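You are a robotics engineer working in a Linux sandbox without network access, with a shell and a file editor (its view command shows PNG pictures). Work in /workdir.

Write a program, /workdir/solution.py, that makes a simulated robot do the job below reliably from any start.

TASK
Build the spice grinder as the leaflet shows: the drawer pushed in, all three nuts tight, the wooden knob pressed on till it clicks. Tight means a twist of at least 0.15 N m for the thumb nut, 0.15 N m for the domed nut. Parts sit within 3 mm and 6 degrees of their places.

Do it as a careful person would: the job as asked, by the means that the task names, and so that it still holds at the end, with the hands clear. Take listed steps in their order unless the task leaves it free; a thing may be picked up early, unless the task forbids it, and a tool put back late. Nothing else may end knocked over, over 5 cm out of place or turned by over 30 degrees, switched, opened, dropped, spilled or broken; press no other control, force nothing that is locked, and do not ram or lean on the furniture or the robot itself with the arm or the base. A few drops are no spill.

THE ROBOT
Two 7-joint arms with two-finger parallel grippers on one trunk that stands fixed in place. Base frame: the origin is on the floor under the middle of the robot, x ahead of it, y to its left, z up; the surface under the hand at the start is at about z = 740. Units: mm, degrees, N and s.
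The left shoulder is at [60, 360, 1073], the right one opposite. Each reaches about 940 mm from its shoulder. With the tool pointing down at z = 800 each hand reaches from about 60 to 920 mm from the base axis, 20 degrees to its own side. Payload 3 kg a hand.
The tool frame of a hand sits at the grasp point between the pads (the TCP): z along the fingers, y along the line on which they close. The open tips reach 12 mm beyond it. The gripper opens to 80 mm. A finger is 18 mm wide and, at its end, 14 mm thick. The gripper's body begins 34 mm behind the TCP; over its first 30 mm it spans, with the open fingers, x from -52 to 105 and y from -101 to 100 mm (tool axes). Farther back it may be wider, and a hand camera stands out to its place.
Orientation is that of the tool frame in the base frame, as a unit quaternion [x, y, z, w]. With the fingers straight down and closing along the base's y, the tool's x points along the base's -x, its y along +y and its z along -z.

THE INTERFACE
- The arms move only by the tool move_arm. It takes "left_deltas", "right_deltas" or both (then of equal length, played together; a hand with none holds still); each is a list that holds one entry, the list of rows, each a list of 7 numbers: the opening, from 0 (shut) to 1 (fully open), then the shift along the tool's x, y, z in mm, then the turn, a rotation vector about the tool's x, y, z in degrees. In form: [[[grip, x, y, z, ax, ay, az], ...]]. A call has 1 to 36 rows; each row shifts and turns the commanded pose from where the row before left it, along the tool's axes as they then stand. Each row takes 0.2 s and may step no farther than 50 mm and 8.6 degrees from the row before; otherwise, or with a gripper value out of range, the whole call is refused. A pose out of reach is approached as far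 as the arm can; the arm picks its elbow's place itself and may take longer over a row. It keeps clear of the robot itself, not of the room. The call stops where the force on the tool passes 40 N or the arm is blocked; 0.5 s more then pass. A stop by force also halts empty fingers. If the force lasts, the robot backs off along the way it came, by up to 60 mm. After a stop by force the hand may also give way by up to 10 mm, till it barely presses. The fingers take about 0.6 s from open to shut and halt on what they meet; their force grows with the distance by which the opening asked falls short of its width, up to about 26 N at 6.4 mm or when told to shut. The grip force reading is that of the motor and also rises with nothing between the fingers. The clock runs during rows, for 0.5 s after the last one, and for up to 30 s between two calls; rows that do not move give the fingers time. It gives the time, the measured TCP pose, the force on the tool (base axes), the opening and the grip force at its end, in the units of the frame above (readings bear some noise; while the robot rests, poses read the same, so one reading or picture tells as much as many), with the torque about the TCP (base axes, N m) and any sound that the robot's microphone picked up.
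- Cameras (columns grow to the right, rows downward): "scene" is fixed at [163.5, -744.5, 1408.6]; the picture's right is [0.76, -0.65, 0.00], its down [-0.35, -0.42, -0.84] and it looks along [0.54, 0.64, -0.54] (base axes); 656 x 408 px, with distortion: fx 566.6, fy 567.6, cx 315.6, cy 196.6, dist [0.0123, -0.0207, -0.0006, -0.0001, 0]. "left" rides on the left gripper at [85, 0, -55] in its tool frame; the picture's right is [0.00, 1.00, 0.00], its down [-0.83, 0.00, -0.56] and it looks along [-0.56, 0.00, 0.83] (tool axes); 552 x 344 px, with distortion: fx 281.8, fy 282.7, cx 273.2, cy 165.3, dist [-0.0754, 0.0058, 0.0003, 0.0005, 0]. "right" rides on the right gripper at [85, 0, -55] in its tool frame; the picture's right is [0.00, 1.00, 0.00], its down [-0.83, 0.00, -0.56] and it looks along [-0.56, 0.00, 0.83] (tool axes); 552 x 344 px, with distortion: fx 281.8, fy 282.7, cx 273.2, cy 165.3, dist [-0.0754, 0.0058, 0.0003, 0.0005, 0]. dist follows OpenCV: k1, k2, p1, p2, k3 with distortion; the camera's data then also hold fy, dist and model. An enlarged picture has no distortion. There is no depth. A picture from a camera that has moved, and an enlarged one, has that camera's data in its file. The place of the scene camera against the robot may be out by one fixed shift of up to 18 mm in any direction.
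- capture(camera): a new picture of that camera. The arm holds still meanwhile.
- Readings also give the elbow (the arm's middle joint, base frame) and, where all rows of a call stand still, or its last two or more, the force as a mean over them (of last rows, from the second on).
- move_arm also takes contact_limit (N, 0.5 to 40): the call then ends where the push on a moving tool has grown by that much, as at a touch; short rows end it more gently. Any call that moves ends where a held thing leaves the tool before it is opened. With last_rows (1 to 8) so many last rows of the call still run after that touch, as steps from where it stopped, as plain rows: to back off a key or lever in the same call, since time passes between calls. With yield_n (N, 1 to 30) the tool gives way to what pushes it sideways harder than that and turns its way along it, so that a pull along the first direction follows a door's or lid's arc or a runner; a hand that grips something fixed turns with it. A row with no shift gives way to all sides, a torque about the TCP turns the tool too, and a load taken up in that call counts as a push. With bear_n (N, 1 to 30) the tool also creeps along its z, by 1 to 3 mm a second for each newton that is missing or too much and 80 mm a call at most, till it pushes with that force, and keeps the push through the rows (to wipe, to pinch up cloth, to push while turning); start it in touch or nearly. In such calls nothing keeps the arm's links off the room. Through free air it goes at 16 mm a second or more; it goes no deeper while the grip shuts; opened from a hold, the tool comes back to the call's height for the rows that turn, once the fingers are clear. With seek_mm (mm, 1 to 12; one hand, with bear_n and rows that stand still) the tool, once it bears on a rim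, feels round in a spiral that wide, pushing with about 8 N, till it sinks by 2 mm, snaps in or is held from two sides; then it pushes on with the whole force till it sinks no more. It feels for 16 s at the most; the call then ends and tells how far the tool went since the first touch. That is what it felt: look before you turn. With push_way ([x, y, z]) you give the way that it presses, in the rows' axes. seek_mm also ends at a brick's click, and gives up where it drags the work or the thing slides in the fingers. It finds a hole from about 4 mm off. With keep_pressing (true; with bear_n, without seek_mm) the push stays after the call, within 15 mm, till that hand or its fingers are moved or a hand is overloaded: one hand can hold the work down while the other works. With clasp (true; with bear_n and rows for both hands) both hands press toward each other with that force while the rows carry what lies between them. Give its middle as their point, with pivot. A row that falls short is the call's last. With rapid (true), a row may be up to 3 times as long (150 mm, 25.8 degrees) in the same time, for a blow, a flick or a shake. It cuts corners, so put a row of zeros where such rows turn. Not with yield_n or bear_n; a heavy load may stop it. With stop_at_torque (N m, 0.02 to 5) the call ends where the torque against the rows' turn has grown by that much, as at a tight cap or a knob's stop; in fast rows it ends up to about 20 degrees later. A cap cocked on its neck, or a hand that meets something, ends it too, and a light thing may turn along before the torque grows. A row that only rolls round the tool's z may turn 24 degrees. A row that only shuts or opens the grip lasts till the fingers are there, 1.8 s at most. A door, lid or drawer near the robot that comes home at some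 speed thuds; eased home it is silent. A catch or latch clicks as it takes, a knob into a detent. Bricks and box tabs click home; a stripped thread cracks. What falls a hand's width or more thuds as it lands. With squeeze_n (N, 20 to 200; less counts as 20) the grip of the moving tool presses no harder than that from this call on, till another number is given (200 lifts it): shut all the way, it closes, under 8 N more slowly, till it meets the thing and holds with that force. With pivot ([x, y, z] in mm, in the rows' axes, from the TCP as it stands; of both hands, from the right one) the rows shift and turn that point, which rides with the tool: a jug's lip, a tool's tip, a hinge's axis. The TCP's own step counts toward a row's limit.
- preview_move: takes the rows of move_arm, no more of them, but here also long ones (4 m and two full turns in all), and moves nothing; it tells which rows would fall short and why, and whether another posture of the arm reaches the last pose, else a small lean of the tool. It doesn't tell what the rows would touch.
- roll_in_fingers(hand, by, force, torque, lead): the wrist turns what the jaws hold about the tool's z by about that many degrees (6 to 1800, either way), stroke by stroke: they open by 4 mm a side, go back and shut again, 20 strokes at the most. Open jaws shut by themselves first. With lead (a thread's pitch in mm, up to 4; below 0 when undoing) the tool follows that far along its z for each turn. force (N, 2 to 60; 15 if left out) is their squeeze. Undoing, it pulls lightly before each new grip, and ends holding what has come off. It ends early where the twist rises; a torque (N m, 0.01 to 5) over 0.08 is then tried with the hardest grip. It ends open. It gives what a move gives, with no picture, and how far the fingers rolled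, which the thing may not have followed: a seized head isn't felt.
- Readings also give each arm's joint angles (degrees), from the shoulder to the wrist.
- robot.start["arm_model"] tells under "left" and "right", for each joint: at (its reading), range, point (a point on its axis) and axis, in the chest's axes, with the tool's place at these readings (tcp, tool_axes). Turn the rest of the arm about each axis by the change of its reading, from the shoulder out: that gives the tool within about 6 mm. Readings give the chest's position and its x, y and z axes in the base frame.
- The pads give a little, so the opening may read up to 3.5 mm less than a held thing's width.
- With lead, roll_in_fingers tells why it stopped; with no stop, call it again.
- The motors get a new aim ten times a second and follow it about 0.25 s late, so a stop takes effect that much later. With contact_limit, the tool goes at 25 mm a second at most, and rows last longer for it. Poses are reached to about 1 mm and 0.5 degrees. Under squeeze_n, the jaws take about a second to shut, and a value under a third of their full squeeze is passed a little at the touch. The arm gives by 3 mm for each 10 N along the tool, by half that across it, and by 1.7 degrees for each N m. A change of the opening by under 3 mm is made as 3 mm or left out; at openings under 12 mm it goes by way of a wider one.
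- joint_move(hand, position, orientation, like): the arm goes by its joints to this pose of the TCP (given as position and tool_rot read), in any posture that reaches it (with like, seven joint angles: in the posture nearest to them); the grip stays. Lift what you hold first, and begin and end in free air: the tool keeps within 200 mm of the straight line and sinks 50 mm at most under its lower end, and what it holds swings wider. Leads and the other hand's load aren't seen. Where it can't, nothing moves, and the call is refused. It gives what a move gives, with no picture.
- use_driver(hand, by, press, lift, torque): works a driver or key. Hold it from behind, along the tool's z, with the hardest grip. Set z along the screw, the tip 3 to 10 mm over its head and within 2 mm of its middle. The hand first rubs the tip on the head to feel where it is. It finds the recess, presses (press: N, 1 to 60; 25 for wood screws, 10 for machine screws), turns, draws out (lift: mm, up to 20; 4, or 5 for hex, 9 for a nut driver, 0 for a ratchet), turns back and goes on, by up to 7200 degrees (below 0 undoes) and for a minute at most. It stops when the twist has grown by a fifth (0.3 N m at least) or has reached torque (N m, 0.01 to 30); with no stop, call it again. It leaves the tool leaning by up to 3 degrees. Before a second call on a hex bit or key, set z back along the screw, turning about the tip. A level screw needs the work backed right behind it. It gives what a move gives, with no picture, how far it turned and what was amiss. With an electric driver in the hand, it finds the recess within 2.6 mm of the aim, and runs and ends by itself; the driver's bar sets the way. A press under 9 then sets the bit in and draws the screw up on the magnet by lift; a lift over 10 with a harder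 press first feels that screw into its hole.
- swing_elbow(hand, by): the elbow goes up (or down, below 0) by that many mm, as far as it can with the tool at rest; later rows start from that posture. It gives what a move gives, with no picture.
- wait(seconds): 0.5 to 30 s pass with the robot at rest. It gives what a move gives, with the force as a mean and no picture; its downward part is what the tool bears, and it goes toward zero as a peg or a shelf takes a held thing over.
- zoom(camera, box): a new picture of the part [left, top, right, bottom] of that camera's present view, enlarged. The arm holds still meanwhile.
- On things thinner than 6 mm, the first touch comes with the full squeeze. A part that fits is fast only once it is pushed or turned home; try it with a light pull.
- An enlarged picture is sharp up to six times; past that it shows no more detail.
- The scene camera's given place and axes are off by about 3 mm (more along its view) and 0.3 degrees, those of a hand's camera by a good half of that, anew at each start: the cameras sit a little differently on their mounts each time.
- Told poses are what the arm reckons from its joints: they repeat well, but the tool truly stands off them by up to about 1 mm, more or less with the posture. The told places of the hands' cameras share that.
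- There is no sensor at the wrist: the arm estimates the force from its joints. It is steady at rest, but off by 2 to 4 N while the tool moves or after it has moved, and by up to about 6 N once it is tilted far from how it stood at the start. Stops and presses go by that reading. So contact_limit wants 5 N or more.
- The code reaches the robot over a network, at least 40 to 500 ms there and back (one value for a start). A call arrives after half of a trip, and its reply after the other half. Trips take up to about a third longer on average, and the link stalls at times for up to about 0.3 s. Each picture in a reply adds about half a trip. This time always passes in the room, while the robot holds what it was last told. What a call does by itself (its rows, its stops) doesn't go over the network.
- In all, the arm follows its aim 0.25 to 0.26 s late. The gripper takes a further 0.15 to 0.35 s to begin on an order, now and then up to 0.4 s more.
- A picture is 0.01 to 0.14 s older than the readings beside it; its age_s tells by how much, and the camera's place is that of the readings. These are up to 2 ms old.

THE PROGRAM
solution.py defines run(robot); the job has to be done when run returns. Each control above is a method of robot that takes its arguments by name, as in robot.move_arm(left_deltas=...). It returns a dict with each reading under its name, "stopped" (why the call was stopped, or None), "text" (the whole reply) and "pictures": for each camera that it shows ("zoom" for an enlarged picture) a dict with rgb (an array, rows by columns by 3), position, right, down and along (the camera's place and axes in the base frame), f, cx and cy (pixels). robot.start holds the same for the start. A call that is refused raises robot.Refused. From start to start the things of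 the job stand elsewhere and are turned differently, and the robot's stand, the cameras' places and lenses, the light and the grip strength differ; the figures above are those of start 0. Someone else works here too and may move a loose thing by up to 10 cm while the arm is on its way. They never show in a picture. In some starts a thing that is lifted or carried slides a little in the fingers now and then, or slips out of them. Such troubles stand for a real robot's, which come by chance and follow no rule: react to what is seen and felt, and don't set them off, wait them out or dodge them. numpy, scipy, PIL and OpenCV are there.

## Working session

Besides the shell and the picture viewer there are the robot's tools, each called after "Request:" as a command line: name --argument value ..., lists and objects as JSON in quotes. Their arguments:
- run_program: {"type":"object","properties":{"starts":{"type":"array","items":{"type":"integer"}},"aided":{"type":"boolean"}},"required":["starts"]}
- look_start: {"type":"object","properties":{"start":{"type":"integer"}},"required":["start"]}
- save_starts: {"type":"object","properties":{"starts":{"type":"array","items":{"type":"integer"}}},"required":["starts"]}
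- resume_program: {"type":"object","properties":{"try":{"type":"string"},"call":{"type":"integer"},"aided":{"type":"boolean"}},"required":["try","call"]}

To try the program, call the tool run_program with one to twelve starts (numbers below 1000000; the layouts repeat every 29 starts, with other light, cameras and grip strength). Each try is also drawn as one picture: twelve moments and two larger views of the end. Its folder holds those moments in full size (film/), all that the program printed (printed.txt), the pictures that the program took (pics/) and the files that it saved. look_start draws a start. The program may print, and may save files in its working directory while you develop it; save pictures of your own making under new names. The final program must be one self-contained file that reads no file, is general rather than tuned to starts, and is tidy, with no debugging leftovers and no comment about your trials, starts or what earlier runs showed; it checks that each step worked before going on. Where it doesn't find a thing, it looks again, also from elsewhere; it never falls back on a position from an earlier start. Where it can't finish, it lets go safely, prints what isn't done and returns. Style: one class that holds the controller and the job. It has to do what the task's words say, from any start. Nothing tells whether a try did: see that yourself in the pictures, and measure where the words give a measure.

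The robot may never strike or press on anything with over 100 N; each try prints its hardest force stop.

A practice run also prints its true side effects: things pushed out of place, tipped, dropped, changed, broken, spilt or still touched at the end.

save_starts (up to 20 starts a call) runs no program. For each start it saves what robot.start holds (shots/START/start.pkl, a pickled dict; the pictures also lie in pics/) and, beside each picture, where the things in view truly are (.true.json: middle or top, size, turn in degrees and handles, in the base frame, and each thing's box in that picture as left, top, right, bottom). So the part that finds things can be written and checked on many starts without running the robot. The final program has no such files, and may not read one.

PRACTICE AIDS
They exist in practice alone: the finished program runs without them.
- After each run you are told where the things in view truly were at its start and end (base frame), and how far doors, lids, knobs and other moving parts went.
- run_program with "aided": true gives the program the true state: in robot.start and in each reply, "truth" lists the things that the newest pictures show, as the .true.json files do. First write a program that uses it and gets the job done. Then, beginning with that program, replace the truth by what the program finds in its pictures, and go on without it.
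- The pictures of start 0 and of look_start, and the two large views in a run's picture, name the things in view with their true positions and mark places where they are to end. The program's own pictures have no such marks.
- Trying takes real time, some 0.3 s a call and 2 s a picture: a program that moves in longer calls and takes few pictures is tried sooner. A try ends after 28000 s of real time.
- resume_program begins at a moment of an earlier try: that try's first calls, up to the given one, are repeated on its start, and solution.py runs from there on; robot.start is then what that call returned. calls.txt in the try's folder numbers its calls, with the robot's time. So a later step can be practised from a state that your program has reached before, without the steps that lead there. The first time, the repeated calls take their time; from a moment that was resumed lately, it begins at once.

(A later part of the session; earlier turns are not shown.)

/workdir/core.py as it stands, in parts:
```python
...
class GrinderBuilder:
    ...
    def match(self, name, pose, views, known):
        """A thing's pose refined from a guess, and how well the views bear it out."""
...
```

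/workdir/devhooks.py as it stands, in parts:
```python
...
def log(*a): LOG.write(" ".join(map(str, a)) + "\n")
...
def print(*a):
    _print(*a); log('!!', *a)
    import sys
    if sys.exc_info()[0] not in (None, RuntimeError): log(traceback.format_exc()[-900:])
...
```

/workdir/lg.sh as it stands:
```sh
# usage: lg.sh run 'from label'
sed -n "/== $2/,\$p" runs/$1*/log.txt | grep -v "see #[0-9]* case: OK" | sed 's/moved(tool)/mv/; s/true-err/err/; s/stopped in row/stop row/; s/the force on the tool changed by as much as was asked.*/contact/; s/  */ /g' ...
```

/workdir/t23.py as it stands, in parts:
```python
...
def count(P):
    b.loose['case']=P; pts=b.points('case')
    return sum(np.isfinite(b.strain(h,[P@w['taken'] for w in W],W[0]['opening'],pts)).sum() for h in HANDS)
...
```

Request:
run_program --starts '[76,77,87,88,89,91,92,94,96,98,99,102]' --aided true

```text
start 76: the program ran to its end; ended at 1360 s after 666 calls; force stops 0; side effects: none; picture: runs/066_start76/film.png
truly, at the start (base frame, mm): spice grinder case middle [491.0, 107.0, 813.0], turned -122.0 degrees; grinder drawer middle [742.0, 33.0, 762.0], turned -172.0 degrees; grinding ring middle [847.0, 277.0, 751.0], turned -16.0 degrees; cone shaft middle [775.0, 184.0, 791.0], turned -130.0 degrees; copper hopper middle [590.0, 321.0, 761.0], turned 146.0 degrees; iron bridge middle [743.0, -159.0, 754.0], turned -90.0 degrees; white bushing middle [857.0, 40.0, 747.0], turned -61.0 degrees; notched collar middle [776.0, -276.0, 744.0], turned 161.0 degrees; red crank middle [640.0, -323.0, 752.0], turned 81.0 degrees; thumb nut middle [557.0, -160.0, 747.0], turned 70.0 degrees; thumb nut middle [506.0, -68.0, 747.0], turned 174.0 degrees; domed nut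 middle [580.0, -292.0, 749.0], turned 73.0 degrees; wooden knob middle [477.0, -174.0, 754.0], turned 92.0 degrees; grinder parts rest middle [715.0, -159.0, 745.0], turned -90.0 degrees; leaflet middle [980.0, -278.0, 873.0], turned -92.0 degrees
truly, at the end (base frame, mm): spice grinder case middle [576.0, 60.0, 813.0], turned -105.0 degrees; grinder drawer middle [555.0, 66.0, 776.0], turned -105.0 degrees; grinding ring middle [576.0, 60.0, 821.0], turned 16.0 degrees; cone shaft middle [576.0, 60.0, 861.0], turned 64.0 degrees; copper hopper middle [576.0, 60.0, 843.0], turned 160.0 degrees; iron bridge middle [577.0, 61.0, 868.0], turned -105.0 degrees; notched collar middle [576.0, 60.0, 885.0], turned 180.0 degrees; red crank middle [564.0, 18.0, 903.0], turned -107.0 degrees; thumb nut middle [561.0, 2.0, 879.0], turned -169.0 degrees; thumb nut middle [592.0, 118.0, 879.0], turned 72.0 degrees; domed nut middle [576.0, 60.0, 909.0], turned -152.0 degrees; wooden knob middle [551.0, -25.0, 918.0], turned -7.0 degrees

start 77: the program ran to its end; ended at 1504 s after 715 calls; force stops 0; side effects: none; picture: runs/066_start77/film.png
truly, at the start (base frame, mm): spice grinder case middle [681.0, 12.0, 813.0], turned -101.0 degrees; grinder drawer middle [474.0, 248.0, 762.0], turned -146.0 degrees; grinding ring middle [880.0, -63.0, 751.0], turned -159.0 degrees; cone shaft middle [717.0, 245.0, 791.0], turned -76.0 degrees; copper hopper middle [484.0, -45.0, 761.0], turned 75.0 degrees; iron bridge middle [736.0, -208.0, 754.0], turned -88.0 degrees; white bushing middle [679.0, -118.0, 747.0], turned -93.0 degrees; notched collar middle [447.0, -238.0, 744.0], turned 113.0 degrees; red crank middle [697.0, -382.0, 752.0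], turned -105.0 degrees; thumb nut middle [489.0, -444.0, 747.0], turned 120.0 degrees; thumb nut middle [779.0, -110.0, 747.0], turned -90.0 degrees; domed nut middle [478.0, -300.0, 749.0], turned -32.0 degrees; wooden knob middle [594.0, -279.0, 754.0], turned -123.0 degrees; grinder parts rest middle [708.0, -209.0, 745.0], turned -88.0 degrees
truly, at the end (base frame, mm): spice grinder case middle [639.0, -1.0, 813.0], turned -150.0 degrees; grinder drawer middle [628.0, 18.0, 776.0], turned -150.0 degrees; grinding ring middle [640.0, -1.0, 821.0], turned -79.0 degrees; cone shaft middle [639.0, -1.0, 861.0], turned 20.0 degrees; copper hopper middle [640.0, -1.0, 843.0], turned 78.0 degrees; iron bridge middle [640.0, -1.0, 868.0], turned -150.0 degrees; notched collar middle [640.0, -1.0, 885.0], turned 102.0 degrees; red crank middle [602.0, -22.0, 903.0], turned -151.0 degrees; thumb nut middle [588.0, -31.0, 879.0], turned 179.0 degrees; thumb nut middle [691.0, 30.0, 879.0], turned 159.0 degrees; domed nut middle [639.0, -1.0, 909.0], turned -107.0 degrees; wooden knob middle [562.0, -43.0, 918.0], turned -119.0 degrees
first thumb nut: the first thumb nut slipped out of the fingers
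crank: the crank slipped out of the fingers

start 87: the program ran to its end; ended at 1691 s after 679 calls; force stops 0; side effects: none; picture: runs/066_start87/film.png
truly, at the start (base frame, mm): spice grinder case middle [726.0, 45.0, 813.0], turned 67.0 degrees; grinder drawer middle [537.0, 155.0, 762.0], turned -121.0 degrees; grinding ring middle [503.0, 8.0, 751.0], turned -130.0 degrees; cone shaft middle [743.0, 229.0, 791.0], turned -116.0 degrees; copper hopper middle [515.0, 315.0, 761.0], turned 106.0 degrees; iron bridge middle [758.0, -213.0, 754.0], turned -84.0 degrees; white bushing middle [811.0, -134.0, 747.0], turned -85.0 degrees; notched collar middle [528.0, -116.0, 744.0], turned 111.0 degrees; red crank middle [574.0, -133.0, 758.0], turned 7.0 degrees; thumb nut middle [526.0, -266.0, 747.0], turned 1.0 degrees; thumb nut middle [693.0, -366.0, 747.0], turned -23.0 degrees; domed nut middle [593.0, 26.0, 749.0], turned -48.0 degrees; wooden knob middle [417.0, -63.0, 754.0], turned 151.0 degrees; grinder parts rest middle [730.0, -217.0, 745.0], turned -84.0 degrees
truly, at the end (base frame, mm): spice grinder case middle [680.0, 22.0, 813.0], turned -163.0 degrees; grinder drawer middle [674.0, 43.0, 776.0], turned -163.0 degrees; grinding ring middle [680.0, 22.0, 821.0], turned -155.0 degrees; cone shaft middle [679.0, 23.0, 861.0], turned 10.0 degrees; copper hopper middle [680.0, 22.0, 843.0], turned 107.0 degrees; iron bridge middle [681.0, 22.0, 868.0], turned -163.0 degrees; white bushing middle [680.0, 22.0, 873.0], turned -57.0 degrees; notched collar middle [680.0, 23.0, 885.0], turned 123.0 degrees; red crank middle [639.0, 9.0, 903.0], turned -161.0 degrees; thumb nut middle [738.0, 40.0, 879.0], turned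 -103.0 degrees; thumb nut middle [623.0, 4.0, 879.0], turned 27.0 degrees; domed nut middle [679.0, 23.0, 909.0], turned 19.0 degrees; wooden knob middle [596.0, -6.0, 918.0], turned 99.0 degrees

start 88: the program ran to its end; ended at 816 s after 390 calls; force stops 0; side effects: grinder bush is still touched; grinder case is still touched; grinder shaft is still touched; picture: runs/066_start88/film.png
truly, at the start (base frame, mm): spice grinder case middle [707.0, 22.0, 813.0], turned -96.0 degrees; grinder drawer middle [673.0, 173.0, 762.0], turned -89.0 degrees; grinding ring middle [474.0, 1.0, 751.0], turned 90.0 degrees; cone shaft middle [758.0, 293.0, 791.0], turned -108.0 degrees; copper hopper middle [505.0, 264.0, 761.0], turned 15.0 degrees; iron bridge middle [729.0, -165.0, 754.0], turned -102.0 degrees; white bushing middle [835.0, 12.0, 747.0], turned -68.0 degrees; notched collar middle [745.0, -362.0, 744.0], turned 55.0 degrees; red crank middle [596.0, -285.0, 752.0], turned 74.0 degrees; thumb nut middle [529.0, -313.0, 747.0], turned 17.0 degrees; thumb nut middle [579.0, -118.0, 747.0], turned 94.0 degrees; domed nut middle [546.0, 50.0, 749.0], turned 24.0 degrees; wooden knob middle [504.0, -146.0, 754.0], turned -142.0 degrees; grinder parts rest middle [702.0, -159.0, 745.0], turned -102.0 degrees
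truly, at the end (base frame, mm): spice grinder case middle [576.0, 23.0, 813.0], turned -101.0 degrees; grinder drawer middle [553.0, 27.0, 776.0], turned -100.0 degrees; grinding ring middle [575.0, 22.0, 821.0], turned 131.0 degrees; cone shaft middle [575.0, 21.0, 861.0], turned -102.0 degrees; copper hopper middle [575.0, 23.0, 843.0], turned 34.0 degrees; iron bridge middle [576.0, 23.0, 868.0], turned -101.0 degrees; white bushing middle [765.0, 145.0, 794.0], turned -9.0 degrees; notched collar middle [745.0, -362.0, 744.0], turned 55.0 degrees; red crank middle [596.0, -285.0, 752.0], turned 74.0 degrees; thumb nut middle [565.0, -36.0, 879.0], turned 160.0 degrees; domed nut middle [440.0, -100.0, 749.0], turned 24.0 degrees; wooden knob middle [504.0, -146.0, 754.0], turned -142.0 degrees; grinder parts rest middle [702.0, -160.0, 745.0], turned -102.0 degrees
bushing: the left hand was stopped on its way
bushing: the left hand was stopped on its way
bushing: the left hand was stopped on its way
bushing: the left hand was stopped on its way
bushing: the left hand was stopped on its way
bushing: the left hand was stopped on its way
bushing: the left hand was stopped on its way
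bushing: the left hand was stopped on its way

start 89: the program ran to its end; ended at 1722 s after 788 calls; force stops 0; side effects: none; picture: runs/066_start89/film.png
truly, at the start (base frame, mm): spice grinder case middle [669.0, 47.0, 813.0], turned -88.0 degrees; grinder drawer middle [835.0, 28.0, 762.0], turned -154.0 degrees; grinding ring middle [683.0, 218.0, 751.0], turned 140.0 degrees; cone shaft middle [776.0, 317.0, 791.0], turned -78.0 degrees; copper hopper middle [643.0, 406.0, 761.0], turned -63.0 degrees; iron bridge middle [758.0, -156.0, 754.0], turned -98.0 degrees; white bushing middle [442.0, 148.0, 747.0], turned -54.0 degrees; notched collar middle [514.0, -270.0, 744.0], turned -155.0 degrees; red crank middle [407.0, -100.0, 752.0], turned 118.0 degrees; thumb nut middle [486.0, 8.0, 747.0], turned 109.0 degrees; thumb nut middle [490.0, 91.0, 747.0], turned 153.0 degrees; domed nut middle [542.0, -12.0, 749.0], turned 172.0 degrees; wooden knob middle [599.0, -81.0, 754.0], turned -130.0 degrees; grinder parts rest middle [730.0, -152.0, 745.0], turned -98.0 degrees; leaflet middle [949.0, -279.0, 873.0], turned -90.0 degrees
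truly, at the end (base frame, mm): spice grinder case middle [602.0, -15.0, 813.0], turned -102.0 degrees; grinder drawer middle [581.0, -11.0, 776.0], turned -102.0 degrees; grinding ring middle [602.0, -15.0, 821.0], turned 173.0 degrees; copper hopper middle [602.0, -15.0, 843.0], turned -44.0 degrees; iron bridge middle [602.0, -15.0, 868.0], turned -102.0 degrees; white bushing middle [602.0, -16.0, 873.0], turned -147.0 degrees; notched collar middle [602.0, -16.0, 885.0], turned -139.0 degrees; red crank middle [593.0, -59.0, 903.0], turned -102.0 degrees; thumb nut middle [590.0, -74.0, 879.0], turned 173.0 degrees; thumb nut middle [615.0, 44.0, 879.0], turned 96.0 degrees; domed nut middle [602.0, -17.0, 909.0], turned -148.0 degrees; wooden knob middle [583.0, -103.0, 918.0], turned -49.0 degrees
drawer: the drawer is not where it was

start 91: the program ran to its end; ended at 1345 s after 658 calls; force stops 0; side effects: none; picture: runs/066_start91/film.png
truly, at the start (base frame, mm): spice grinder case middle [828.0, 62.0, 813.0], turned -23.0 degrees; grinder drawer middle [602.0, 101.0, 762.0], turned -106.0 degrees; grinding ring middle [766.0, -79.0, 751.0], turned 175.0 degrees; cone shaft middle [783.0, 222.0, 791.0], turned -101.0 degrees; copper hopper middle [660.0, 252.0, 761.0], turned -158.0 degrees; iron bridge middle [734.0, -284.0, 754.0], turned -110.0 degrees; white bushing middle [445.0, 95.0, 747.0], turned 152.0 degrees; notched collar middle [560.0, -285.0, 744.0], turned -103.0 degrees; red crank middle [621.0, -462.0, 752.0], turned 129.0 degrees; thumb nut middle [514.0, -139.0, 747.0], turned 179.0 degrees; thumb nut middle [733.0, -173.0, 747.0], turned 62.0 degrees; domed nut middle [563.0, -48.0, 749.0],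 turned -18.0 degrees; wooden knob middle [447.0, -191.0, 754.0], turned -63.0 degrees; grinder parts rest middle [707.0, -274.0, 745.0], turned -110.0 degrees
truly, at the end (base frame, mm): spice grinder case middle [687.0, 61.0, 813.0], turned -86.0 degrees; grinder drawer middle [665.0, 59.0, 776.0], turned -86.0 degrees; grinding ring middle [687.0, 60.0, 821.0], turned 139.0 degrees; cone shaft middle [686.0, 60.0, 861.0], turned -97.0 degrees; copper hopper middle [687.0, 61.0, 843.0], turned 175.0 degrees; iron bridge middle [686.0, 61.0, 868.0], turned -86.0 degrees; notched collar middle [686.0, 60.0, 885.0], turned -101.0 degrees; red crank middle [688.0, 16.0, 903.0], turned -88.0 degrees; thumb nut middle [691.0, 1.0, 879.0], turned -47.0 degrees; thumb nut middle [682.0, 120.0, 879.0], turned 50.0 degrees; domed nut middle [686.0, 59.0, 909.0], turned -32.0 degrees; wooden knob middle [690.0, -29.0, 918.0], turned -89.0 degrees

start 92: the program ran to its end; ended at 1472 s after 666 calls; force stops 0; side effects: none; picture: runs/066_start92/film.png
truly, at the start (base frame, mm): spice grinder case middle [454.0, 95.0, 813.0], turned 7.0 degrees; grinder drawer middle [708.0, 167.0, 762.0], turned -71.0 degrees; grinding ring middle [679.0, -9.0, 751.0], turned 70.0 degrees; cone shaft middle [847.0, 282.0, 791.0], turned -86.0 degrees; copper hopper middle [572.0, 435.0, 761.0], turned 156.0 degrees; iron bridge middle [740.0, -136.0, 754.0], turned -81.0 degrees; white bushing middle [504.0, -167.0, 747.0], turned 141.0 degrees; notched collar middle [600.0, -30.0, 744.0], turned -132.0 degrees; red crank middle [463.0, -61.0, 752.0], turned -158.0 degrees; thumb nut middle [766.0, -15.0, 747.0], turned -141.0 degrees; thumb nut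 middle [739.0, -284.0, 747.0], turned -145.0 degrees; domed nut middle [585.0, -123.0, 749.0], turned 70.0 degrees; wooden knob middle [670.0, -254.0, 754.0], turned -31.0 degrees; grinder parts rest middle [712.0, -140.0, 745.0], turned -81.0 degrees
truly, at the end (base frame, mm): spice grinder case middle [561.0, 100.0, 813.0], turned -57.0 degrees; grinder drawer middle [543.0, 88.0, 776.0], turned -57.0 degrees; grinding ring middle [560.0, 100.0, 821.0], turned 43.0 degrees; cone shaft middle [561.0, 100.0, 861.0], turned -67.0 degrees; copper hopper middle [561.0, 100.0, 843.0], turned 160.0 degrees; iron bridge middle [561.0, 100.0, 868.0], turned -57.0 degrees; notched collar middle [561.0, 100.0, 886.0], turned 108.0 degrees; red crank middle [584.0, 63.0, 903.0], turned -58.0 degrees; thumb nut middle [528.0, 151.0, 879.0], turned 83.0 degrees; thumb nut middle [594.0, 50.0, 879.0], turned -16.0 degrees; domed nut middle [561.0, 100.0, 909.0], turned -13.0 degrees; wooden knob middle [608.0, 25.0, 918.0], turned 135.0 degrees
first thumb nut: the knob has been moved

start 94: the program ran to its end; ended at 1756 s after 901 calls; force stops 0; side effects: none; picture: runs/066_start94/film.png
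truly, at the start (base frame, mm): spice grinder case middle [783.0, 105.0, 813.0], turned 9.0 degrees; grinder drawer middle [655.0, 288.0, 762.0], turned -91.0 degrees; grinding ring middle [752.0, 500.0, 751.0], turned -45.0 degrees; cone shaft middle [897.0, 236.0, 791.0], turned -101.0 degrees; copper hopper middle [495.0, 338.0, 761.0], turned -167.0 degrees; iron bridge middle [821.0, -128.0, 754.0], turned -98.0 degrees; white bushing middle [647.0, 128.0, 747.0], turned -52.0 degrees; notched collar middle [689.0, -29.0, 744.0], turned 72.0 degrees; red crank middle [500.0, 117.0, 752.0], turned 153.0 degrees; thumb nut middle [700.0, -293.0, 747.0], turned 36.0 degrees; thumb nut middle [616.0, -169.0, 747.0], turned 90.0 degrees; domed nut middle [664.0, 67.0, 749.0], turned -151.0 degrees; wooden knob middle [617.0, -57.0, 754.0], turned 54.0 degrees; grinder parts rest middle [793.0, -124.0, 745.0], turned -98.0 degrees
truly, at the end (base frame, mm): spice grinder case middle [702.0, 101.0, 813.0], turned 2.0 degrees; grinder drawer middle [703.0, 79.0, 776.0], turned 2.0 degrees; grinding ring middle [702.0, 101.0, 821.0], turned -105.0 degrees; cone shaft middle [703.0, 101.0, 861.0], turned 173.0 degrees; copper hopper middle [701.0, 102.0, 843.0], turned -168.0 degrees; iron bridge middle [701.0, 101.0, 868.0], turned -178.0 degrees; notched collar middle [702.0, 101.0, 885.0], turned -18.0 degrees; red crank middle [746.0, 103.0, 903.0], turned 2.0 degrees; thumb nut middle [762.0, 103.0, 879.0], turned 55.0 degrees; thumb nut middle [642.0, 99.0, 879.0], turned -18.0 degrees; domed nut middle [703.0, 101.0, 909.0], turned -88.0 degrees; wooden knob middle [791.0, 104.0, 918.0], turned -9.0 degrees
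case: the bushing slipped out of the fingers
ring: the ring slipped out of the fingers
hopper: the hopper is not where it was

start 96: the program ran to its end; ended at 1438 s after 651 calls; force stops 0; side effects: none; picture: runs/066_start96/film.png
truly, at the start (base frame, mm): spice grinder case middle [888.0, 46.0, 813.0], turned 59.0 degrees; grinder drawer middle [694.0, 4.0, 762.0], turned -4.0 degrees; grinding ring middle [452.0, -6.0, 751.0], turned -169.0 degrees; cone shaft middle [738.0, 270.0, 791.0], turned -72.0 degrees; copper hopper middle [511.0, 257.0, 761.0], turned 42.0 degrees; iron bridge middle [749.0, -258.0, 754.0], turned -83.0 degrees; white bushing middle [816.0, -286.0, 747.0], turned 31.0 degrees; notched collar middle [672.0, -137.0, 744.0], turned -76.0 degrees; red crank middle [768.0, -128.0, 752.0], turned 35.0 degrees; thumb nut middle [652.0, -391.0, 747.0], turned 119.0 degrees; thumb nut middle [610.0, -112.0, 747.0], turned 163.0 degrees; domed nut middle [850.0, -201.0, 749.0], turned -9.0 degrees; wooden knob middle [474.0, -307.0, 754.0], turned -170.0 degrees; grinder parts rest middle [721.0, -261.0, 745.0], turned -83.0 degrees
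truly, at the end (base frame, mm): spice grinder case middle [661.0, 19.0, 813.0], turned 18.0 degrees; grinder drawer middle [668.0, -2.0, 776.0], turned 18.0 degrees; grinding ring middle [661.0, 19.0, 821.0], turned 165.0 degrees; cone shaft middle [662.0, 19.0, 861.0], turned -170.0 degrees; copper hopper middle [662.0, 18.0, 843.0], turned 44.0 degrees; iron bridge middle [661.0, 19.0, 868.0], turned -162.0 degrees; notched collar middle [662.0, 18.0, 885.0], turned -162.0 degrees; red crank middle [703.0, 33.0, 903.0], turned 19.0 degrees; thumb nut middle [604.0, 1.0, 879.0], turned 23.0 degrees; thumb nut middle [718.0, 37.0, 879.0], turned 146.0 degrees; domed nut middle [662.0, 19.0, 909.0], turned -163.0 degrees; wooden knob middle [745.0, 47.0, 918.0], turned -88.0 degrees

start 98: the program ran to its end; ended at 1363 s after 702 calls; force stops 0; side effects: none; picture: runs/066_start98/film.png
truly, at the start (base frame, mm): spice grinder case middle [805.0, 91.0, 813.0], turned -116.0 degrees; grinder drawer middle [628.0, 282.0, 762.0], turned -124.0 degrees; grinding ring middle [840.0, 391.0, 751.0], turned 144.0 degrees; cone shaft middle [841.0, 293.0, 791.0], turned -82.0 degrees; copper hopper middle [633.0, 439.0, 761.0], turned -174.0 degrees; iron bridge middle [846.0, -194.0, 754.0], turned -86.0 degrees; white bushing middle [670.0, 40.0, 747.0], turned 47.0 degrees; notched collar middle [529.0, -130.0, 744.0], turned 117.0 degrees; red crank middle [694.0, -132.0, 752.0], turned 113.0 degrees; thumb nut middle [660.0, -293.0, 747.0], turned -58.0 degrees; thumb nut middle [627.0, 121.0, 747.0], turned 143.0 degrees; domed nut middle [555.0, -67.0, 749.0], turned 46.0 degrees; wooden knob middle [405.0, -192.0, 754.0],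 turned -116.0 degrees; grinder parts rest middle [818.0, -196.0, 745.0], turned -86.0 degrees; leaflet middle [1010.0, -261.0, 873.0], turned -83.0 degrees
truly, at the end (base frame, mm): spice grinder case middle [622.0, 43.0, 813.0], turned -119.0 degrees; grinder drawer middle [603.0, 55.0, 776.0], turned -119.0 degrees; grinding ring middle [622.0, 44.0, 821.0], turned 117.0 degrees; cone shaft middle [621.0, 43.0, 861.0], turned 51.0 degrees; copper hopper middle [621.0, 43.0, 843.0], turned -173.0 degrees; iron bridge middle [621.0, 44.0, 868.0], turned 61.0 degrees; notched collar middle [621.0, 43.0, 885.0], turned 124.0 degrees; red crank middle [599.0, 5.0, 903.0], turned -120.0 degrees; thumb nut middle [593.0, -9.0, 879.0], turned 31.0 degrees; thumb nut middle [651.0, 96.0, 879.0], turned 77.0 degrees; domed nut middle [621.0, 42.0, 909.0], turned 104.0 degrees; wooden knob middle [577.0, -34.0, 917.0], turned -2.0 degrees

start 99: the program ran to its end; ended at 1942 s after 868 calls; force stops 0; side effects: none; picture: runs/066_start99/film.png
truly, at the start (base frame, mm): spice grinder case middle [531.0, 252.0, 813.0], turned 107.0 degrees; grinder drawer middle [529.0, 40.0, 762.0], turned 83.0 degrees; grinding ring middle [883.0, 272.0, 751.0], turned 74.0 degrees; cone shaft middle [662.0, 292.0, 791.0], turned -120.0 degrees; copper hopper middle [731.0, 426.0, 761.0], turned 87.0 degrees; iron bridge middle [747.0, -207.0, 754.0], turned -95.0 degrees; white bushing middle [556.0, -212.0, 747.0], turned 145.0 degrees; notched collar middle [776.0, -55.0, 744.0], turned -95.0 degrees; red crank middle [651.0, -268.0, 752.0], turned -85.0 degrees; thumb nut middle [549.0, -126.0, 747.0], turned 33.0 degrees; thumb nut middle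 [811.0, -185.0, 747.0], turned -127.0 degrees; domed nut middle [457.0, -209.0, 749.0], turned -44.0 degrees; wooden knob middle [550.0, -66.0, 754.0], turned -29.0 degrees; grinder parts rest middle [719.0, -205.0, 745.0], turned -95.0 degrees; leaflet middle [954.0, -195.0, 873.0], turned -91.0 degrees
truly, at the end (base frame, mm): spice grinder case middle [622.0, 38.0, 813.0], turned -136.0 degrees; grinder drawer middle [607.0, 54.0, 776.0], turned -136.0 degrees; grinding ring middle [622.0, 39.0, 821.0], turned -165.0 degrees; cone shaft middle [621.0, 37.0, 862.0], turned -146.0 degrees; copper hopper middle [621.0, 38.0, 843.0], turned 87.0 degrees; iron bridge middle [622.0, 38.0, 868.0], turned -136.0 degrees; notched collar middle [621.0, 37.0, 885.0], turned -109.0 degrees; red crank middle [589.0, 7.0, 902.0], turned -136.0 degrees; thumb nut middle [665.0, 80.0, 879.0], turned -147.0 degrees; thumb nut middle [579.0, -4.0, 879.0], turned -36.0 degrees; domed nut middle [620.0, 36.0, 909.0], turned -137.0 degrees; wooden knob middle [556.0, -24.0, 916.0], turned -58.0 degrees
ring: the ring is not where it was
second thumb nut: the second thumb nut slipped out of the fingers

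start 102: the program ran to its end; ended at 2572 s after 1056 calls; force stops 0; side effects: none; picture: runs/066_start102/film.png
truly, at the start (base frame, mm): spice grinder case middle [739.0, 100.0, 813.0], turned 91.0 degrees; grinder drawer middle [546.0, 163.0, 762.0], turned 72.0 degrees; grinding ring middle [893.0, 277.0, 751.0], turned -164.0 degrees; cone shaft middle [804.0, 346.0, 791.0], turned -80.0 degrees; copper hopper middle [661.0, 339.0, 761.0], turned 52.0 degrees; iron bridge middle [842.0, -104.0, 754.0], turned -89.0 degrees; white bushing middle [827.0, -225.0, 747.0], turned -36.0 degrees; notched collar middle [548.0, -142.0, 744.0], turned 83.0 degrees; red crank middle [855.0, 142.0, 752.0], turned 101.0 degrees; thumb nut middle [501.0, 32.0, 747.0], turned 76.0 degrees; thumb nut middle [722.0, -73.0, 747.0], turned 134.0 degrees; domed nut middle [621.0, -38.0, 749.0], turned -111.0 degrees; wooden knob middle [659.0, -211.0, 754.0], turned 25.0 degrees; grinder parts rest middle [814.0, -104.0, 745.0], turned -89.0 degrees
truly, at the end (base frame, mm): spice grinder case middle [701.0, 77.0, 813.0], turned -139.0 degrees; grinder drawer middle [686.0, 94.0, 776.0], turned -139.0 degrees; grinding ring middle [700.0, 77.0, 821.0], turned 102.0 degrees; cone shaft middle [700.0, 77.0, 861.0], turned 31.0 degrees; copper hopper middle [701.0, 78.0, 843.0], turned 47.0 degrees; iron bridge middle [701.0, 77.0, 868.0], turned 41.0 degrees; notched collar middle [700.0, 77.0, 885.0], turned 76.0 degrees; red crank middle [667.0, 49.0, 903.0], turned -140.0 degrees; thumb nut middle [655.0, 38.0, 879.0], turned 110.0 degrees; thumb nut middle [746.0, 116.0, 879.0], turned -61.0 degrees; domed nut middle [700.0, 77.0,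 909.0], turned -51.0 degrees; wooden knob middle [632.0, 21.0, 918.0], turned -67.0 degrees
ring: the ring is not where it was
ring: the ring is out of reach
ring: the ring is out of reach
ring: the ring is out of reach
second thumb nut: the second thumb nut slipped out of the fingers
second thumb nut: the second thumb nut slipped out of the fingers
```

```bash
cd /workdir && cat > au.py <<'E'
import sys,glob,re,json
for d in sorted(glob.glob(f'/workdir/runs/{sys.argv[1]}*'),key=lambda s:int(s.split('start')[1])):
    L=open(d+'/log.txt').read(); a=[l for l in L.split('\n') if l.startswith('AUDIT')]
    out=[]
    if a:
        for it in a[-1][6:].split('; '):
            m=re.match(r'(\w+) +\[(.*)\] t(\d+)(?: y(-?\d+))?',it); e=eval('['+m[2]+']'); n=(e[0]**2+e[1]**2+e[2]**2)**.5
            if n>2.4 or int(m[3])>1 or (m[4] and abs(int(m[4]))>1): out.append(it)
    ends=re.findall(r'== (end)? ?.*?\(call (\d+), (\d+) s, real (\d+)',L)[-1]
    print(d.split('/')[-1],ends,'|',' / '.join(l[3:70] for l in L.split('\n') if l.startswith('!!')),'|',*out,'| leant',L.count('leant on'),'ARM',L.count('ARM real'),'push',L.count('\n push '),'drag',L.count('\n drag '))
E
python au.py 066
```

```text
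066_start76 ('end', '665', '1360', '1427') |  | crank [-0.3, -0.7, 0.5] t0 y-2 knob [-0.4, -2.1, 1.5] t0 | leant 0 ARM 0 push 0 drag 0
066_start77 ('end', '714', '1503', '1534') | first thumb nut: the first thumb nut slipped out of the fingers / crank: the crank slipped out of the fingers | knob [-1.3, -2.1, 1.5] t0 | leant 0 ARM 0 push 0 drag 0
066_start87 ('end', '678', '1690', '1653') |  | crank [-1.0, 0.4, 0.5] t0 y2 knob [-0.5, 2.2, 1.5] t0 | leant 0 ARM 0 push 0 drag 0
066_start88 ('', '387', '814', '871') | bushing: the left hand was stopped on its way / bushing: the left hand was stopped on its way / bushing: the left hand was stopped on its way / bushing: the left hand was stopped on its way / bushing: the left hand was stopped on its way / bushing: the left hand was stopped on its way / bushing: the left hand was stopped on its way / bushing: the left hand was stopped on its way | bushi [-156.0, 163.2, -79.5] t3 colla [345.7, 239.4, -141.5] t0 crank [254.5, 78.4, -150.5] t0 y175 domed [146.7, -110.0, -160.5] t0 knob [90.6, -38.4, -162.5] t80 | leant 9 ARM 15 push 0 drag 0
066_start89 ('end', '787', '1721', '1742') | drawer: the drawer is not where it was | | leant 0 ARM 0 push 0 drag 0
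066_start91 ('end', '657', '1345', '1400') |  | crank [1.0, -2.1, 0.5] t0 y-2 knob [1.0, -3.3, 1.5] t0 | leant 0 ARM 0 push 0 drag 0
066_start92 ('end', '665', '1472', '1516') | first thumb nut: the knob has been moved | | leant 0 ARM 2 push 0 drag 0
066_start94 ('end', '900', '1756', '1768') | case: the bushing slipped out of the fingers / ring: the ring slipped out of the fingers / hopper: the hopper is not where it was | | leant 0 ARM 0 push 0 drag 0
066_start96 ('end', '650', '1437', '1679') |  | | leant 0 ARM 0 push 0 drag 0
066_start98 ('end', '701', '1362', '1472') |  | | leant 0 ARM 0 push 0 drag 0
066_start99 ('end', '867', '1942', '1811') | ring: the ring is not where it was / second thumb nut: the second thumb nut slipped out of the fingers | shaft [1.4, 0.0, 0.5] t2 crank [1.3, -0.6, -0.5] t2 y0 domed [2.8, 0.0, -0.5] t2 knob [1.5, -1.2, -0.5] t2 | leant 0 ARM 0 push 0 drag 0
066_start102 ('end', '1055', '2571', '2144') | ring: the ring is not where it was / ring: the ring is out of reach / ring: the ring is out of reach / ring: the ring is out of reach / second thumb nut: the second thumb nut slipped out of the fingers / second thumb nut: the second thumb nut slipped out of the fingers | knob [-0.2, -3.0, 1.5] t0 | leant 0 ARM 10 push 0 drag 3
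```

```bash
cd /workdir && sh lg.sh 066_start88 "bushing" 420 | sed 's/\.0,/,/g; s/; the com[a-z ]*//' | head -16; grep -n "pick\|put down" runs/066_start88/log.txt | head -12; echo; sh lg.sh 066_start102 "ring" 230 | sed -n '1,/== shaft/p' | grep -v "see #\|survey\|RECOVER" | sed 's/\.0,/,/g; s/np.float64//' | head -40; grep ARM runs/066_start92/log.txt | sed 's/\.0,/,/g' | cut -c1-260
```

```text
== bushing (call 358, 769 s, real 835)
 pick bushing left at [835. 12. 763.] heading -60 lean [ 0. -30. 0.]
 see #368 bushing: OK q0.81 c0.84 [835.74 11.8 740.38] y0.00 t0.08 mv [-0.42 0.82 -0.21] [ 0.02 -0.07 -0.01] err [ 0.74 -0.19 0.88] yaw -68.0 tilt 0
 #370 790s l {'contact_limit': 10} p[835.4, 12.6, 764.1] F[-0.8, 0, -0.7] gap 42.8 
 gap 24.8
 put down [739.97 139.95 740. ] y60.00 t0.00
 #375 799s l {} p[795.5, 145, 790.7] F[0.7, 0.6, -1.2] gap 24.8 stop row 7 (left hand): the arm was blocked (forearm on something outside), up to 30 N ARM real [29, 55, -12, 91, 28, 5, -12.0] c-14 model [13, 53, 1, 92, -27, 5, 30.0] c19 el [-21, -64, -6.0]
!! bushing: the left hand was stopped on its way
== RECOVER (call 375, 799 s, real 855)
 #376 800s l {} p[795.5, 145.6, 800.6] F[0.3, 1.8, -0.5] gap 24.8 ARM real [30, 53, -12, 92, 28, 6, -12.0] c-5 model [13, 52, 1, 92, -27, 5, 30.0] c23 el [-21, -65, -5.0]
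 put down [739.97 139.95 740. ] y60.00 t0.00
 #377 801s l {} p[787.1, 147.2, 798.9] F[0.7, 1.8, -0.3] gap 24.8 stop row 4 (left hand): the arm was blocked (forearm on something outside), up to 43 N | hardest press of base, trunk or arm so far: 41 N ARM real [32, 53, -14, 94, 29, 3, -8.0] c-13 model [14, 51, -1, 94, -35, 4, 42.0] c34 el [-24, -71, -8.0]
!! bushing: the left hand was stopped on its way
== RECOVER (call 377, 801 s, real 857)
 #378 802s l {} p[787.6, 148.1, 808.7] F[0.7, 1.1, 0.4] gap 24.8 hardest press of base, trunk or arm so far: 41 N ARM real [33, 52, -15, 95, 29, 4, -8.0] c-3 model [14, 50, -1, 95, -35, 5, 42.0] c37 el [-25, -73, -8.0]
 put down [739.97 139.95 740. ] y60.00 t0.00
4: pick domed nut left at [547.  50. 755.] heading -0 lean [-0.  0. -0.]
8: put down [ 439.94 -100.    740.  ] y0.00 t0.00
11: pick ring left at [474.   0. 766.] heading -0 lean [ 0.  0. -0.]
15: put down [ 439.97 -240.    740.  ] y0.00 t0.00
18: pick case left at [667.  25. 823.] heading -96 lean [ 0. -0.  0.]
26: pick drawer left at [652. 211. 776.] heading 1 lean [-0.  0.  0.]
43: pick ring right at [ 440. -240.  766.] heading 0 lean [-0.  0.  0.]
56: pick shaft left at [759. 292. 815.] heading 0 lean [0. 0. 0.]
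69: pick hopper left at [505. 307. 776.] heading 0 lean [30.  0.  0.]
82: pick bridge right at [ 723. -194.  765.] heading 78 lean [ 0.  0. -0.]
96: pick first thumb nut right at [ 580. -119.  755.] heading 75 lean [-0.  0. -0.]
119: pick second thumb nut right at [ 528. -314.  755.] heading 0 lean [-0.  0.  0.]

== ring (call 74, 173 s, real 252)
 pick ring left at [891. 276. 768.] heading -0 lean [ -0. -20. -0.]
!! ring: the ring is not where it was
 #85 196s l {'by': 18.7282937426603} p[452.4, 520.4, 1160.2] F[-0.4, -2.7, 1.9] gap 78.1 
!! ring: the ring is out of reach
!! ring: the ring is out of reach
 drag ring left [943.5 303.97 776.48] ((180.0), array([ 0., 40., 0.])) [-25. -43.3 0. ]
 #168 413s l {'contact_limit': 6} p[943.8, 303.6, 777.0] F[-1.2, -1.9, 6.4] gap 0.0 ARM real [-3, 84, 14, 41, -32, 17, -160.0] c5 model [2, 82, 3, 43, -13, 15, -168.0] c9 el [-1, 13, -7.0]
 #169 417s l {'bear_n': 7} p[919.3, 260, 765.0] F[-0.3, -1.8, 2.9] gap 0.0 
 drag ring left [941.87 299.07 776.48] ((180.0), array([ 0., 40., 0.])) [-25. -43.3 0. ]
 #208 516s l {'contact_limit': 6} p[942.4, 299.2, 777.0] F[-1.3, -2.1, 3.6] gap 0.0 stop row 8 (left hand): contact
 #209 520s l {'bear_n': 7} p[917.2, 255.7, 763.7] F[-1.2, -2.4, 2.6] gap 0.0 
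 drag ring left [938.43 312.02 776.48] ((180.0), array([ 0., 40., 0.])) [-25. -43.3 0. ]
 #248 620s l {'contact_limit': 6} p[939, 312, 776.8] F[-0.2, -3.5, 6.2] gap 0.0 ARM real [-2, 80, 7, 47, -24, 14, -162.0] c9 model [1, 79, 3, 49, -15, 12, -167.0] c11 el [-1, 8, -5.0]
 #249 624s l {'bear_n': 7} p[914.6, 269.5, 777.0] F[-0.6, 1, 6.5] gap 0.0 
!! ring: the ring is out of reach
 #262 670s l {'by': 20.211565907903378} p[449.6, 519.8, 1161.1] F[1.1, -3.2, 0.4] gap 79.9 
 pick ring left at [937. 269. 768.] heading 165 lean [ 0. 40. -0.]
 #294 739s l {'contact_limit': 10} p[937.6, 268.7, 769.0] F[-0.7, -3.5, 1.3] gap 69.1 ARM real [-7, 86, 28, 42, -31, 17, -183.0] c-1 model [3, 83, 7, 44, 8, 15, -201.0] c3 el [-1, 29, -13.0]
 #295 740s l {} p[936.5, 267.9, 768.5] F[-0.2, -2.9, 0.9] gap 69.1 ARM real [-7, 86, 27, 42, -32, 17, -181.0] c-1 model [3, 82, 7, 45, 6, 14, -198.0] c3 el [-0, 28, -13.0]
 #296 741s l {} p[936.5, 268.4, 768.0] F[-0.5, -3.2, 1.4] gap 69.1 ARM real [-7, 86, 27, 42, -32, 17, -182.0] c-0 model [3, 82, 7, 44, 7, 15, -200.0] c3 el [0, 29, -12.0]
 #297 744s l {} p[936.5, 268.1, 768.1] F[-0.5, -3.3, 1.5] gap 51.5 ARM real [-7, 86, 27, 42, -32, 17, -182.0] c-1 model [3, 82, 7, 44, 7, 15, -200.0] c3 el [0, 29, -12.0]
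 gap 51.5
 put down [560.01 220.03 740. ] y-120.00 t0.00
 #303 759s l {'by': 15.609863916130962} p[572.5, 222, 821.6] F[0.8, -4.6, -2.0] gap 51.5 
 #307 765s l {'contact_limit': 6} p[559.7, 219.8, 768.5] F[0.6, -3.8, 1.5] gap 51.5 
 pick ring left at [560. 220. 766.] heading -0 lean [0. 0. 0.]
 #319 785s l {'contact_limit': 10} p[560.4, 219.6, 765.8] F[0.3, -1.4, 0.4] gap 68.4 
 gap 50.0
 #334 809s l {'contact_limit': 6} p[701.2, 77.8, 838.8] F[-1.1, -3.7, 1.8] gap 49.7 
 sighted ring True [-0.46 0.12 69.75] y15.00 t0.32
== shaft (call 338, 813 s, real 721)
   #183 307s r {'contact_limit': 10} p[734.3, -107.5, 768.2] F[-1, -0.9, 0.1] gap 44.5   ARM real [29, 62, -0, 70, -44, 66, -47.0] c10 model [26, 62, 4, 70, -48, 67, -46.0] c13 el [-5, 9, -0.0]
   #184 309s r {} p[734.3, -107.4, 768.3] F[-1.2, -0.1, 0.4] gap 27.5   ARM real [29, 62, -0, 70, -44, 66, -47.0] c10 model [26, 62, 4, 70, -48, 67, -46.0] c13 el [-5, 9, 0.0]
```

View /workdir/runs/066_start88/film.png

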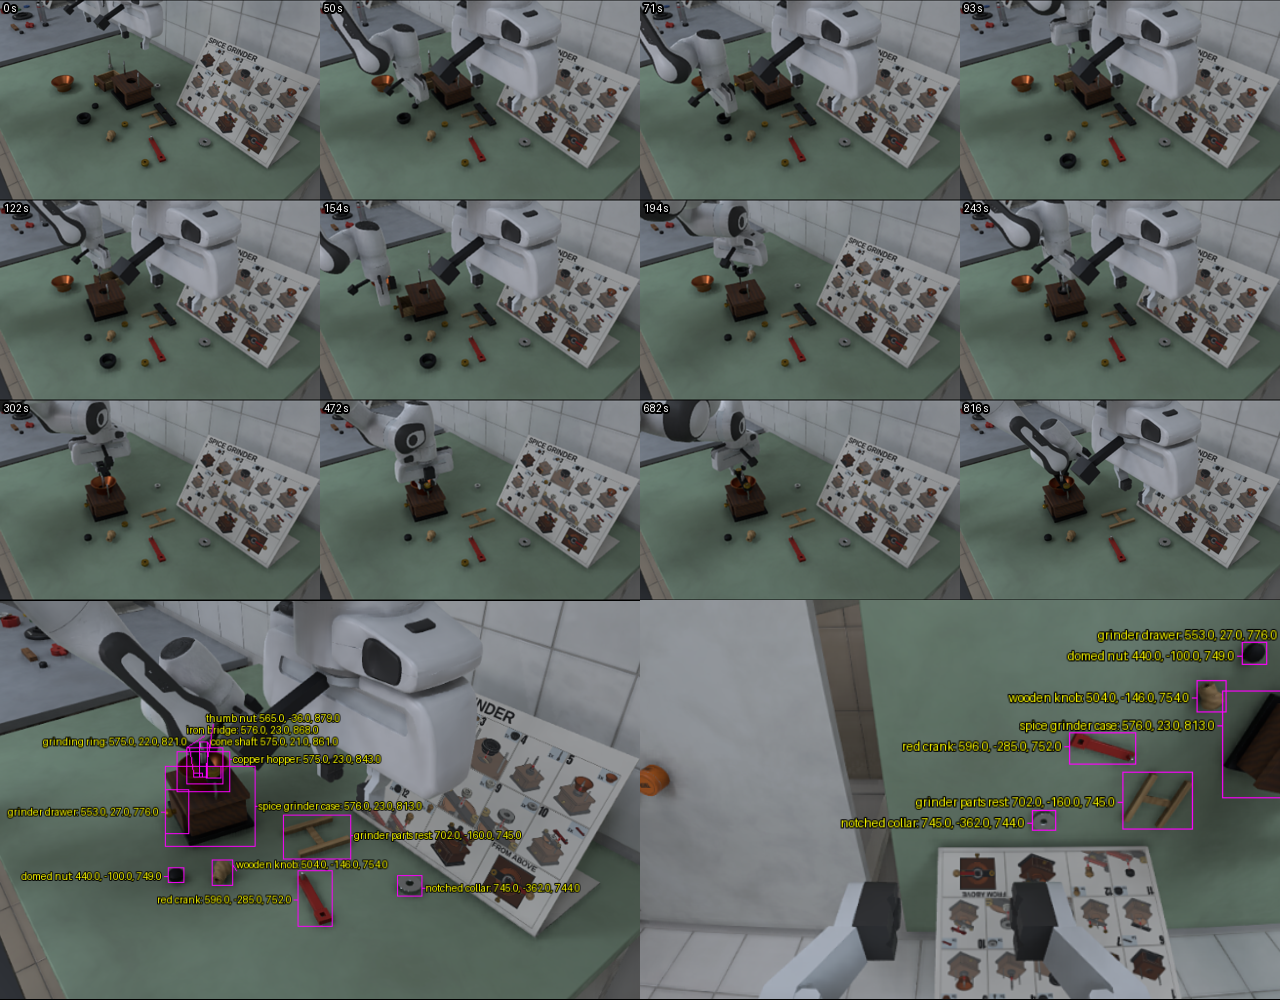

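```bash
cd /workdir && for s in 91 102 76; do sed -n '/== swing back/,$p' runs/066_start$s/log.txt | grep "see #" | sed 's/moved(tool).*true-err/err/' | cut -c1-130; echo; done; sh lg.sh 066_start99 "right shaft" 150 | head -9
```

```text
  see #638 case: OK q0.73 c0.53 [685.99  60.64 739.7 ] y-85.79 t0.03 err [-1.   -0.33  0.2 ] yaw -86.0 tilt 0
  see #639 crank: OK q0.67 c0.79 [686.04  59.96 891.33] y-79.13 t2.45 err [ 0.36 -0.74 -1.05] yaw -81.0 tilt 0
  see #649 case: OK q0.73 c0.53 [686.33  60.99 739.5 ] y-85.71 t0.13 err [-0.84 -0.02 -0.  ] yaw -86.0 tilt 0
  see #650 crank: OK q0.60 c0.75 [685.99  60.16 890.57] y-86.28 t2.50 err [ 0.76 -0.25 -1.81] yaw -88.0 tilt 0
  see #652 case: OK q0.72 c0.54 [686.45  60.86 739.41] y-85.68 t0.14 err [-0.72 -0.17 -0.09] yaw -86.0 tilt 0
  see #653 crank: OK q0.68 c0.79 [685.75  59.98 890.95] y-86.26 t2.51 err [ 0.57 -0.43 -1.46] yaw -88.0 tilt 0

  see #1049 case: OK q0.72 c0.49 [701.7   76.69 739.13] y-139.25 t0.20 err [ 0.55 -0.1  -0.37] yaw -139.0 tilt 0
  see #1050 crank: OK q0.61 c0.72 [700.9   76.07 889.21] y-139.96 t0.15 err [ 0.19 -1.26 -1.4 ] yaw -140.0 tilt 0

  see #648 case: OK q0.83 c0.50 [575.2   60.99 739.78] y-104.82 t0.09 err [-0.89  0.9   0.28] yaw -105.0 tilt 0
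  see #649 crank: OK q0.62 c0.74 [575.42  60.22 890.85] y-101.35 t2.34 err [-0.37 -1.38 -1.45] yaw -103.0 tilt 0
  see #656 case: OK q0.84 c0.48 [575.6   61.24 739.91] y-104.83 t0.09 err [-0.41  1.13  0.41] yaw -105.0 tilt 0
  see #657 crank: OK q0.62 c0.71 [575.68  60.29 891.13] y-105.27 t2.21 err [-0.08 -0.57 -1.06] yaw -107.0 tilt 0
  see #659 case: OK q0.84 c0.48 [575.51  61.48 739.7 ] y-104.72 t0.09 err [-0.55  1.38  0.2 ] yaw -105.0 tilt 0
  see #660 crank: OK q0.59 c0.72 [575.7   60.59 890.62] y-105.20 t2.16 err [ 0.   -0.28 -1.55] yaw -107.0 tilt 0

== right shaft (call 818, 1866 s, real 1765)
 see #821 crank: OK q0.76 c0.73 [620.24 36.2 890.36] y-135.45 t2.66 mv [-0.14 -0.86 -0.88] [-0.12 -0.92 -0.27] err [-1.58 -0.92 -1.12] yaw -136.0 tilt
 sighted crank True [ 1.35 0.23 151.33] y0.22 t2.70
 #824 1877s r {'contact_limit': 10} p[619.7, 36.0, 917.5] F[0.7, 1.0, 0.7] gap 36.9 
 #826 1880s r {'contact_limit': 6} p[627.5, 42.7, 916.5] F[-0.9, -1.2, 0.2] gap 37.1 stop row 7 (right hand): contact
 see #830 crank: OK q0.62 c0.78 [620.81 38.92 891.2 ] y-134.01 t2.54 mv [ 0.66 1.48 -0.86] [ 0.09 0.42 -1.39] err [-1.16 -1.05 -1.25] yaw -136.0 tilt 
 sighted crank True [ -0.12 -0.43 152.2 ] y1.60 t2.56
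== swing back (call 830, 1885 s, real 1777)
 #834 1895s r {'by': 25.48640585779981} p[620.6, 38.7, 962.6] F[0.0, 0.9, 0.5] gap 36.9 
```

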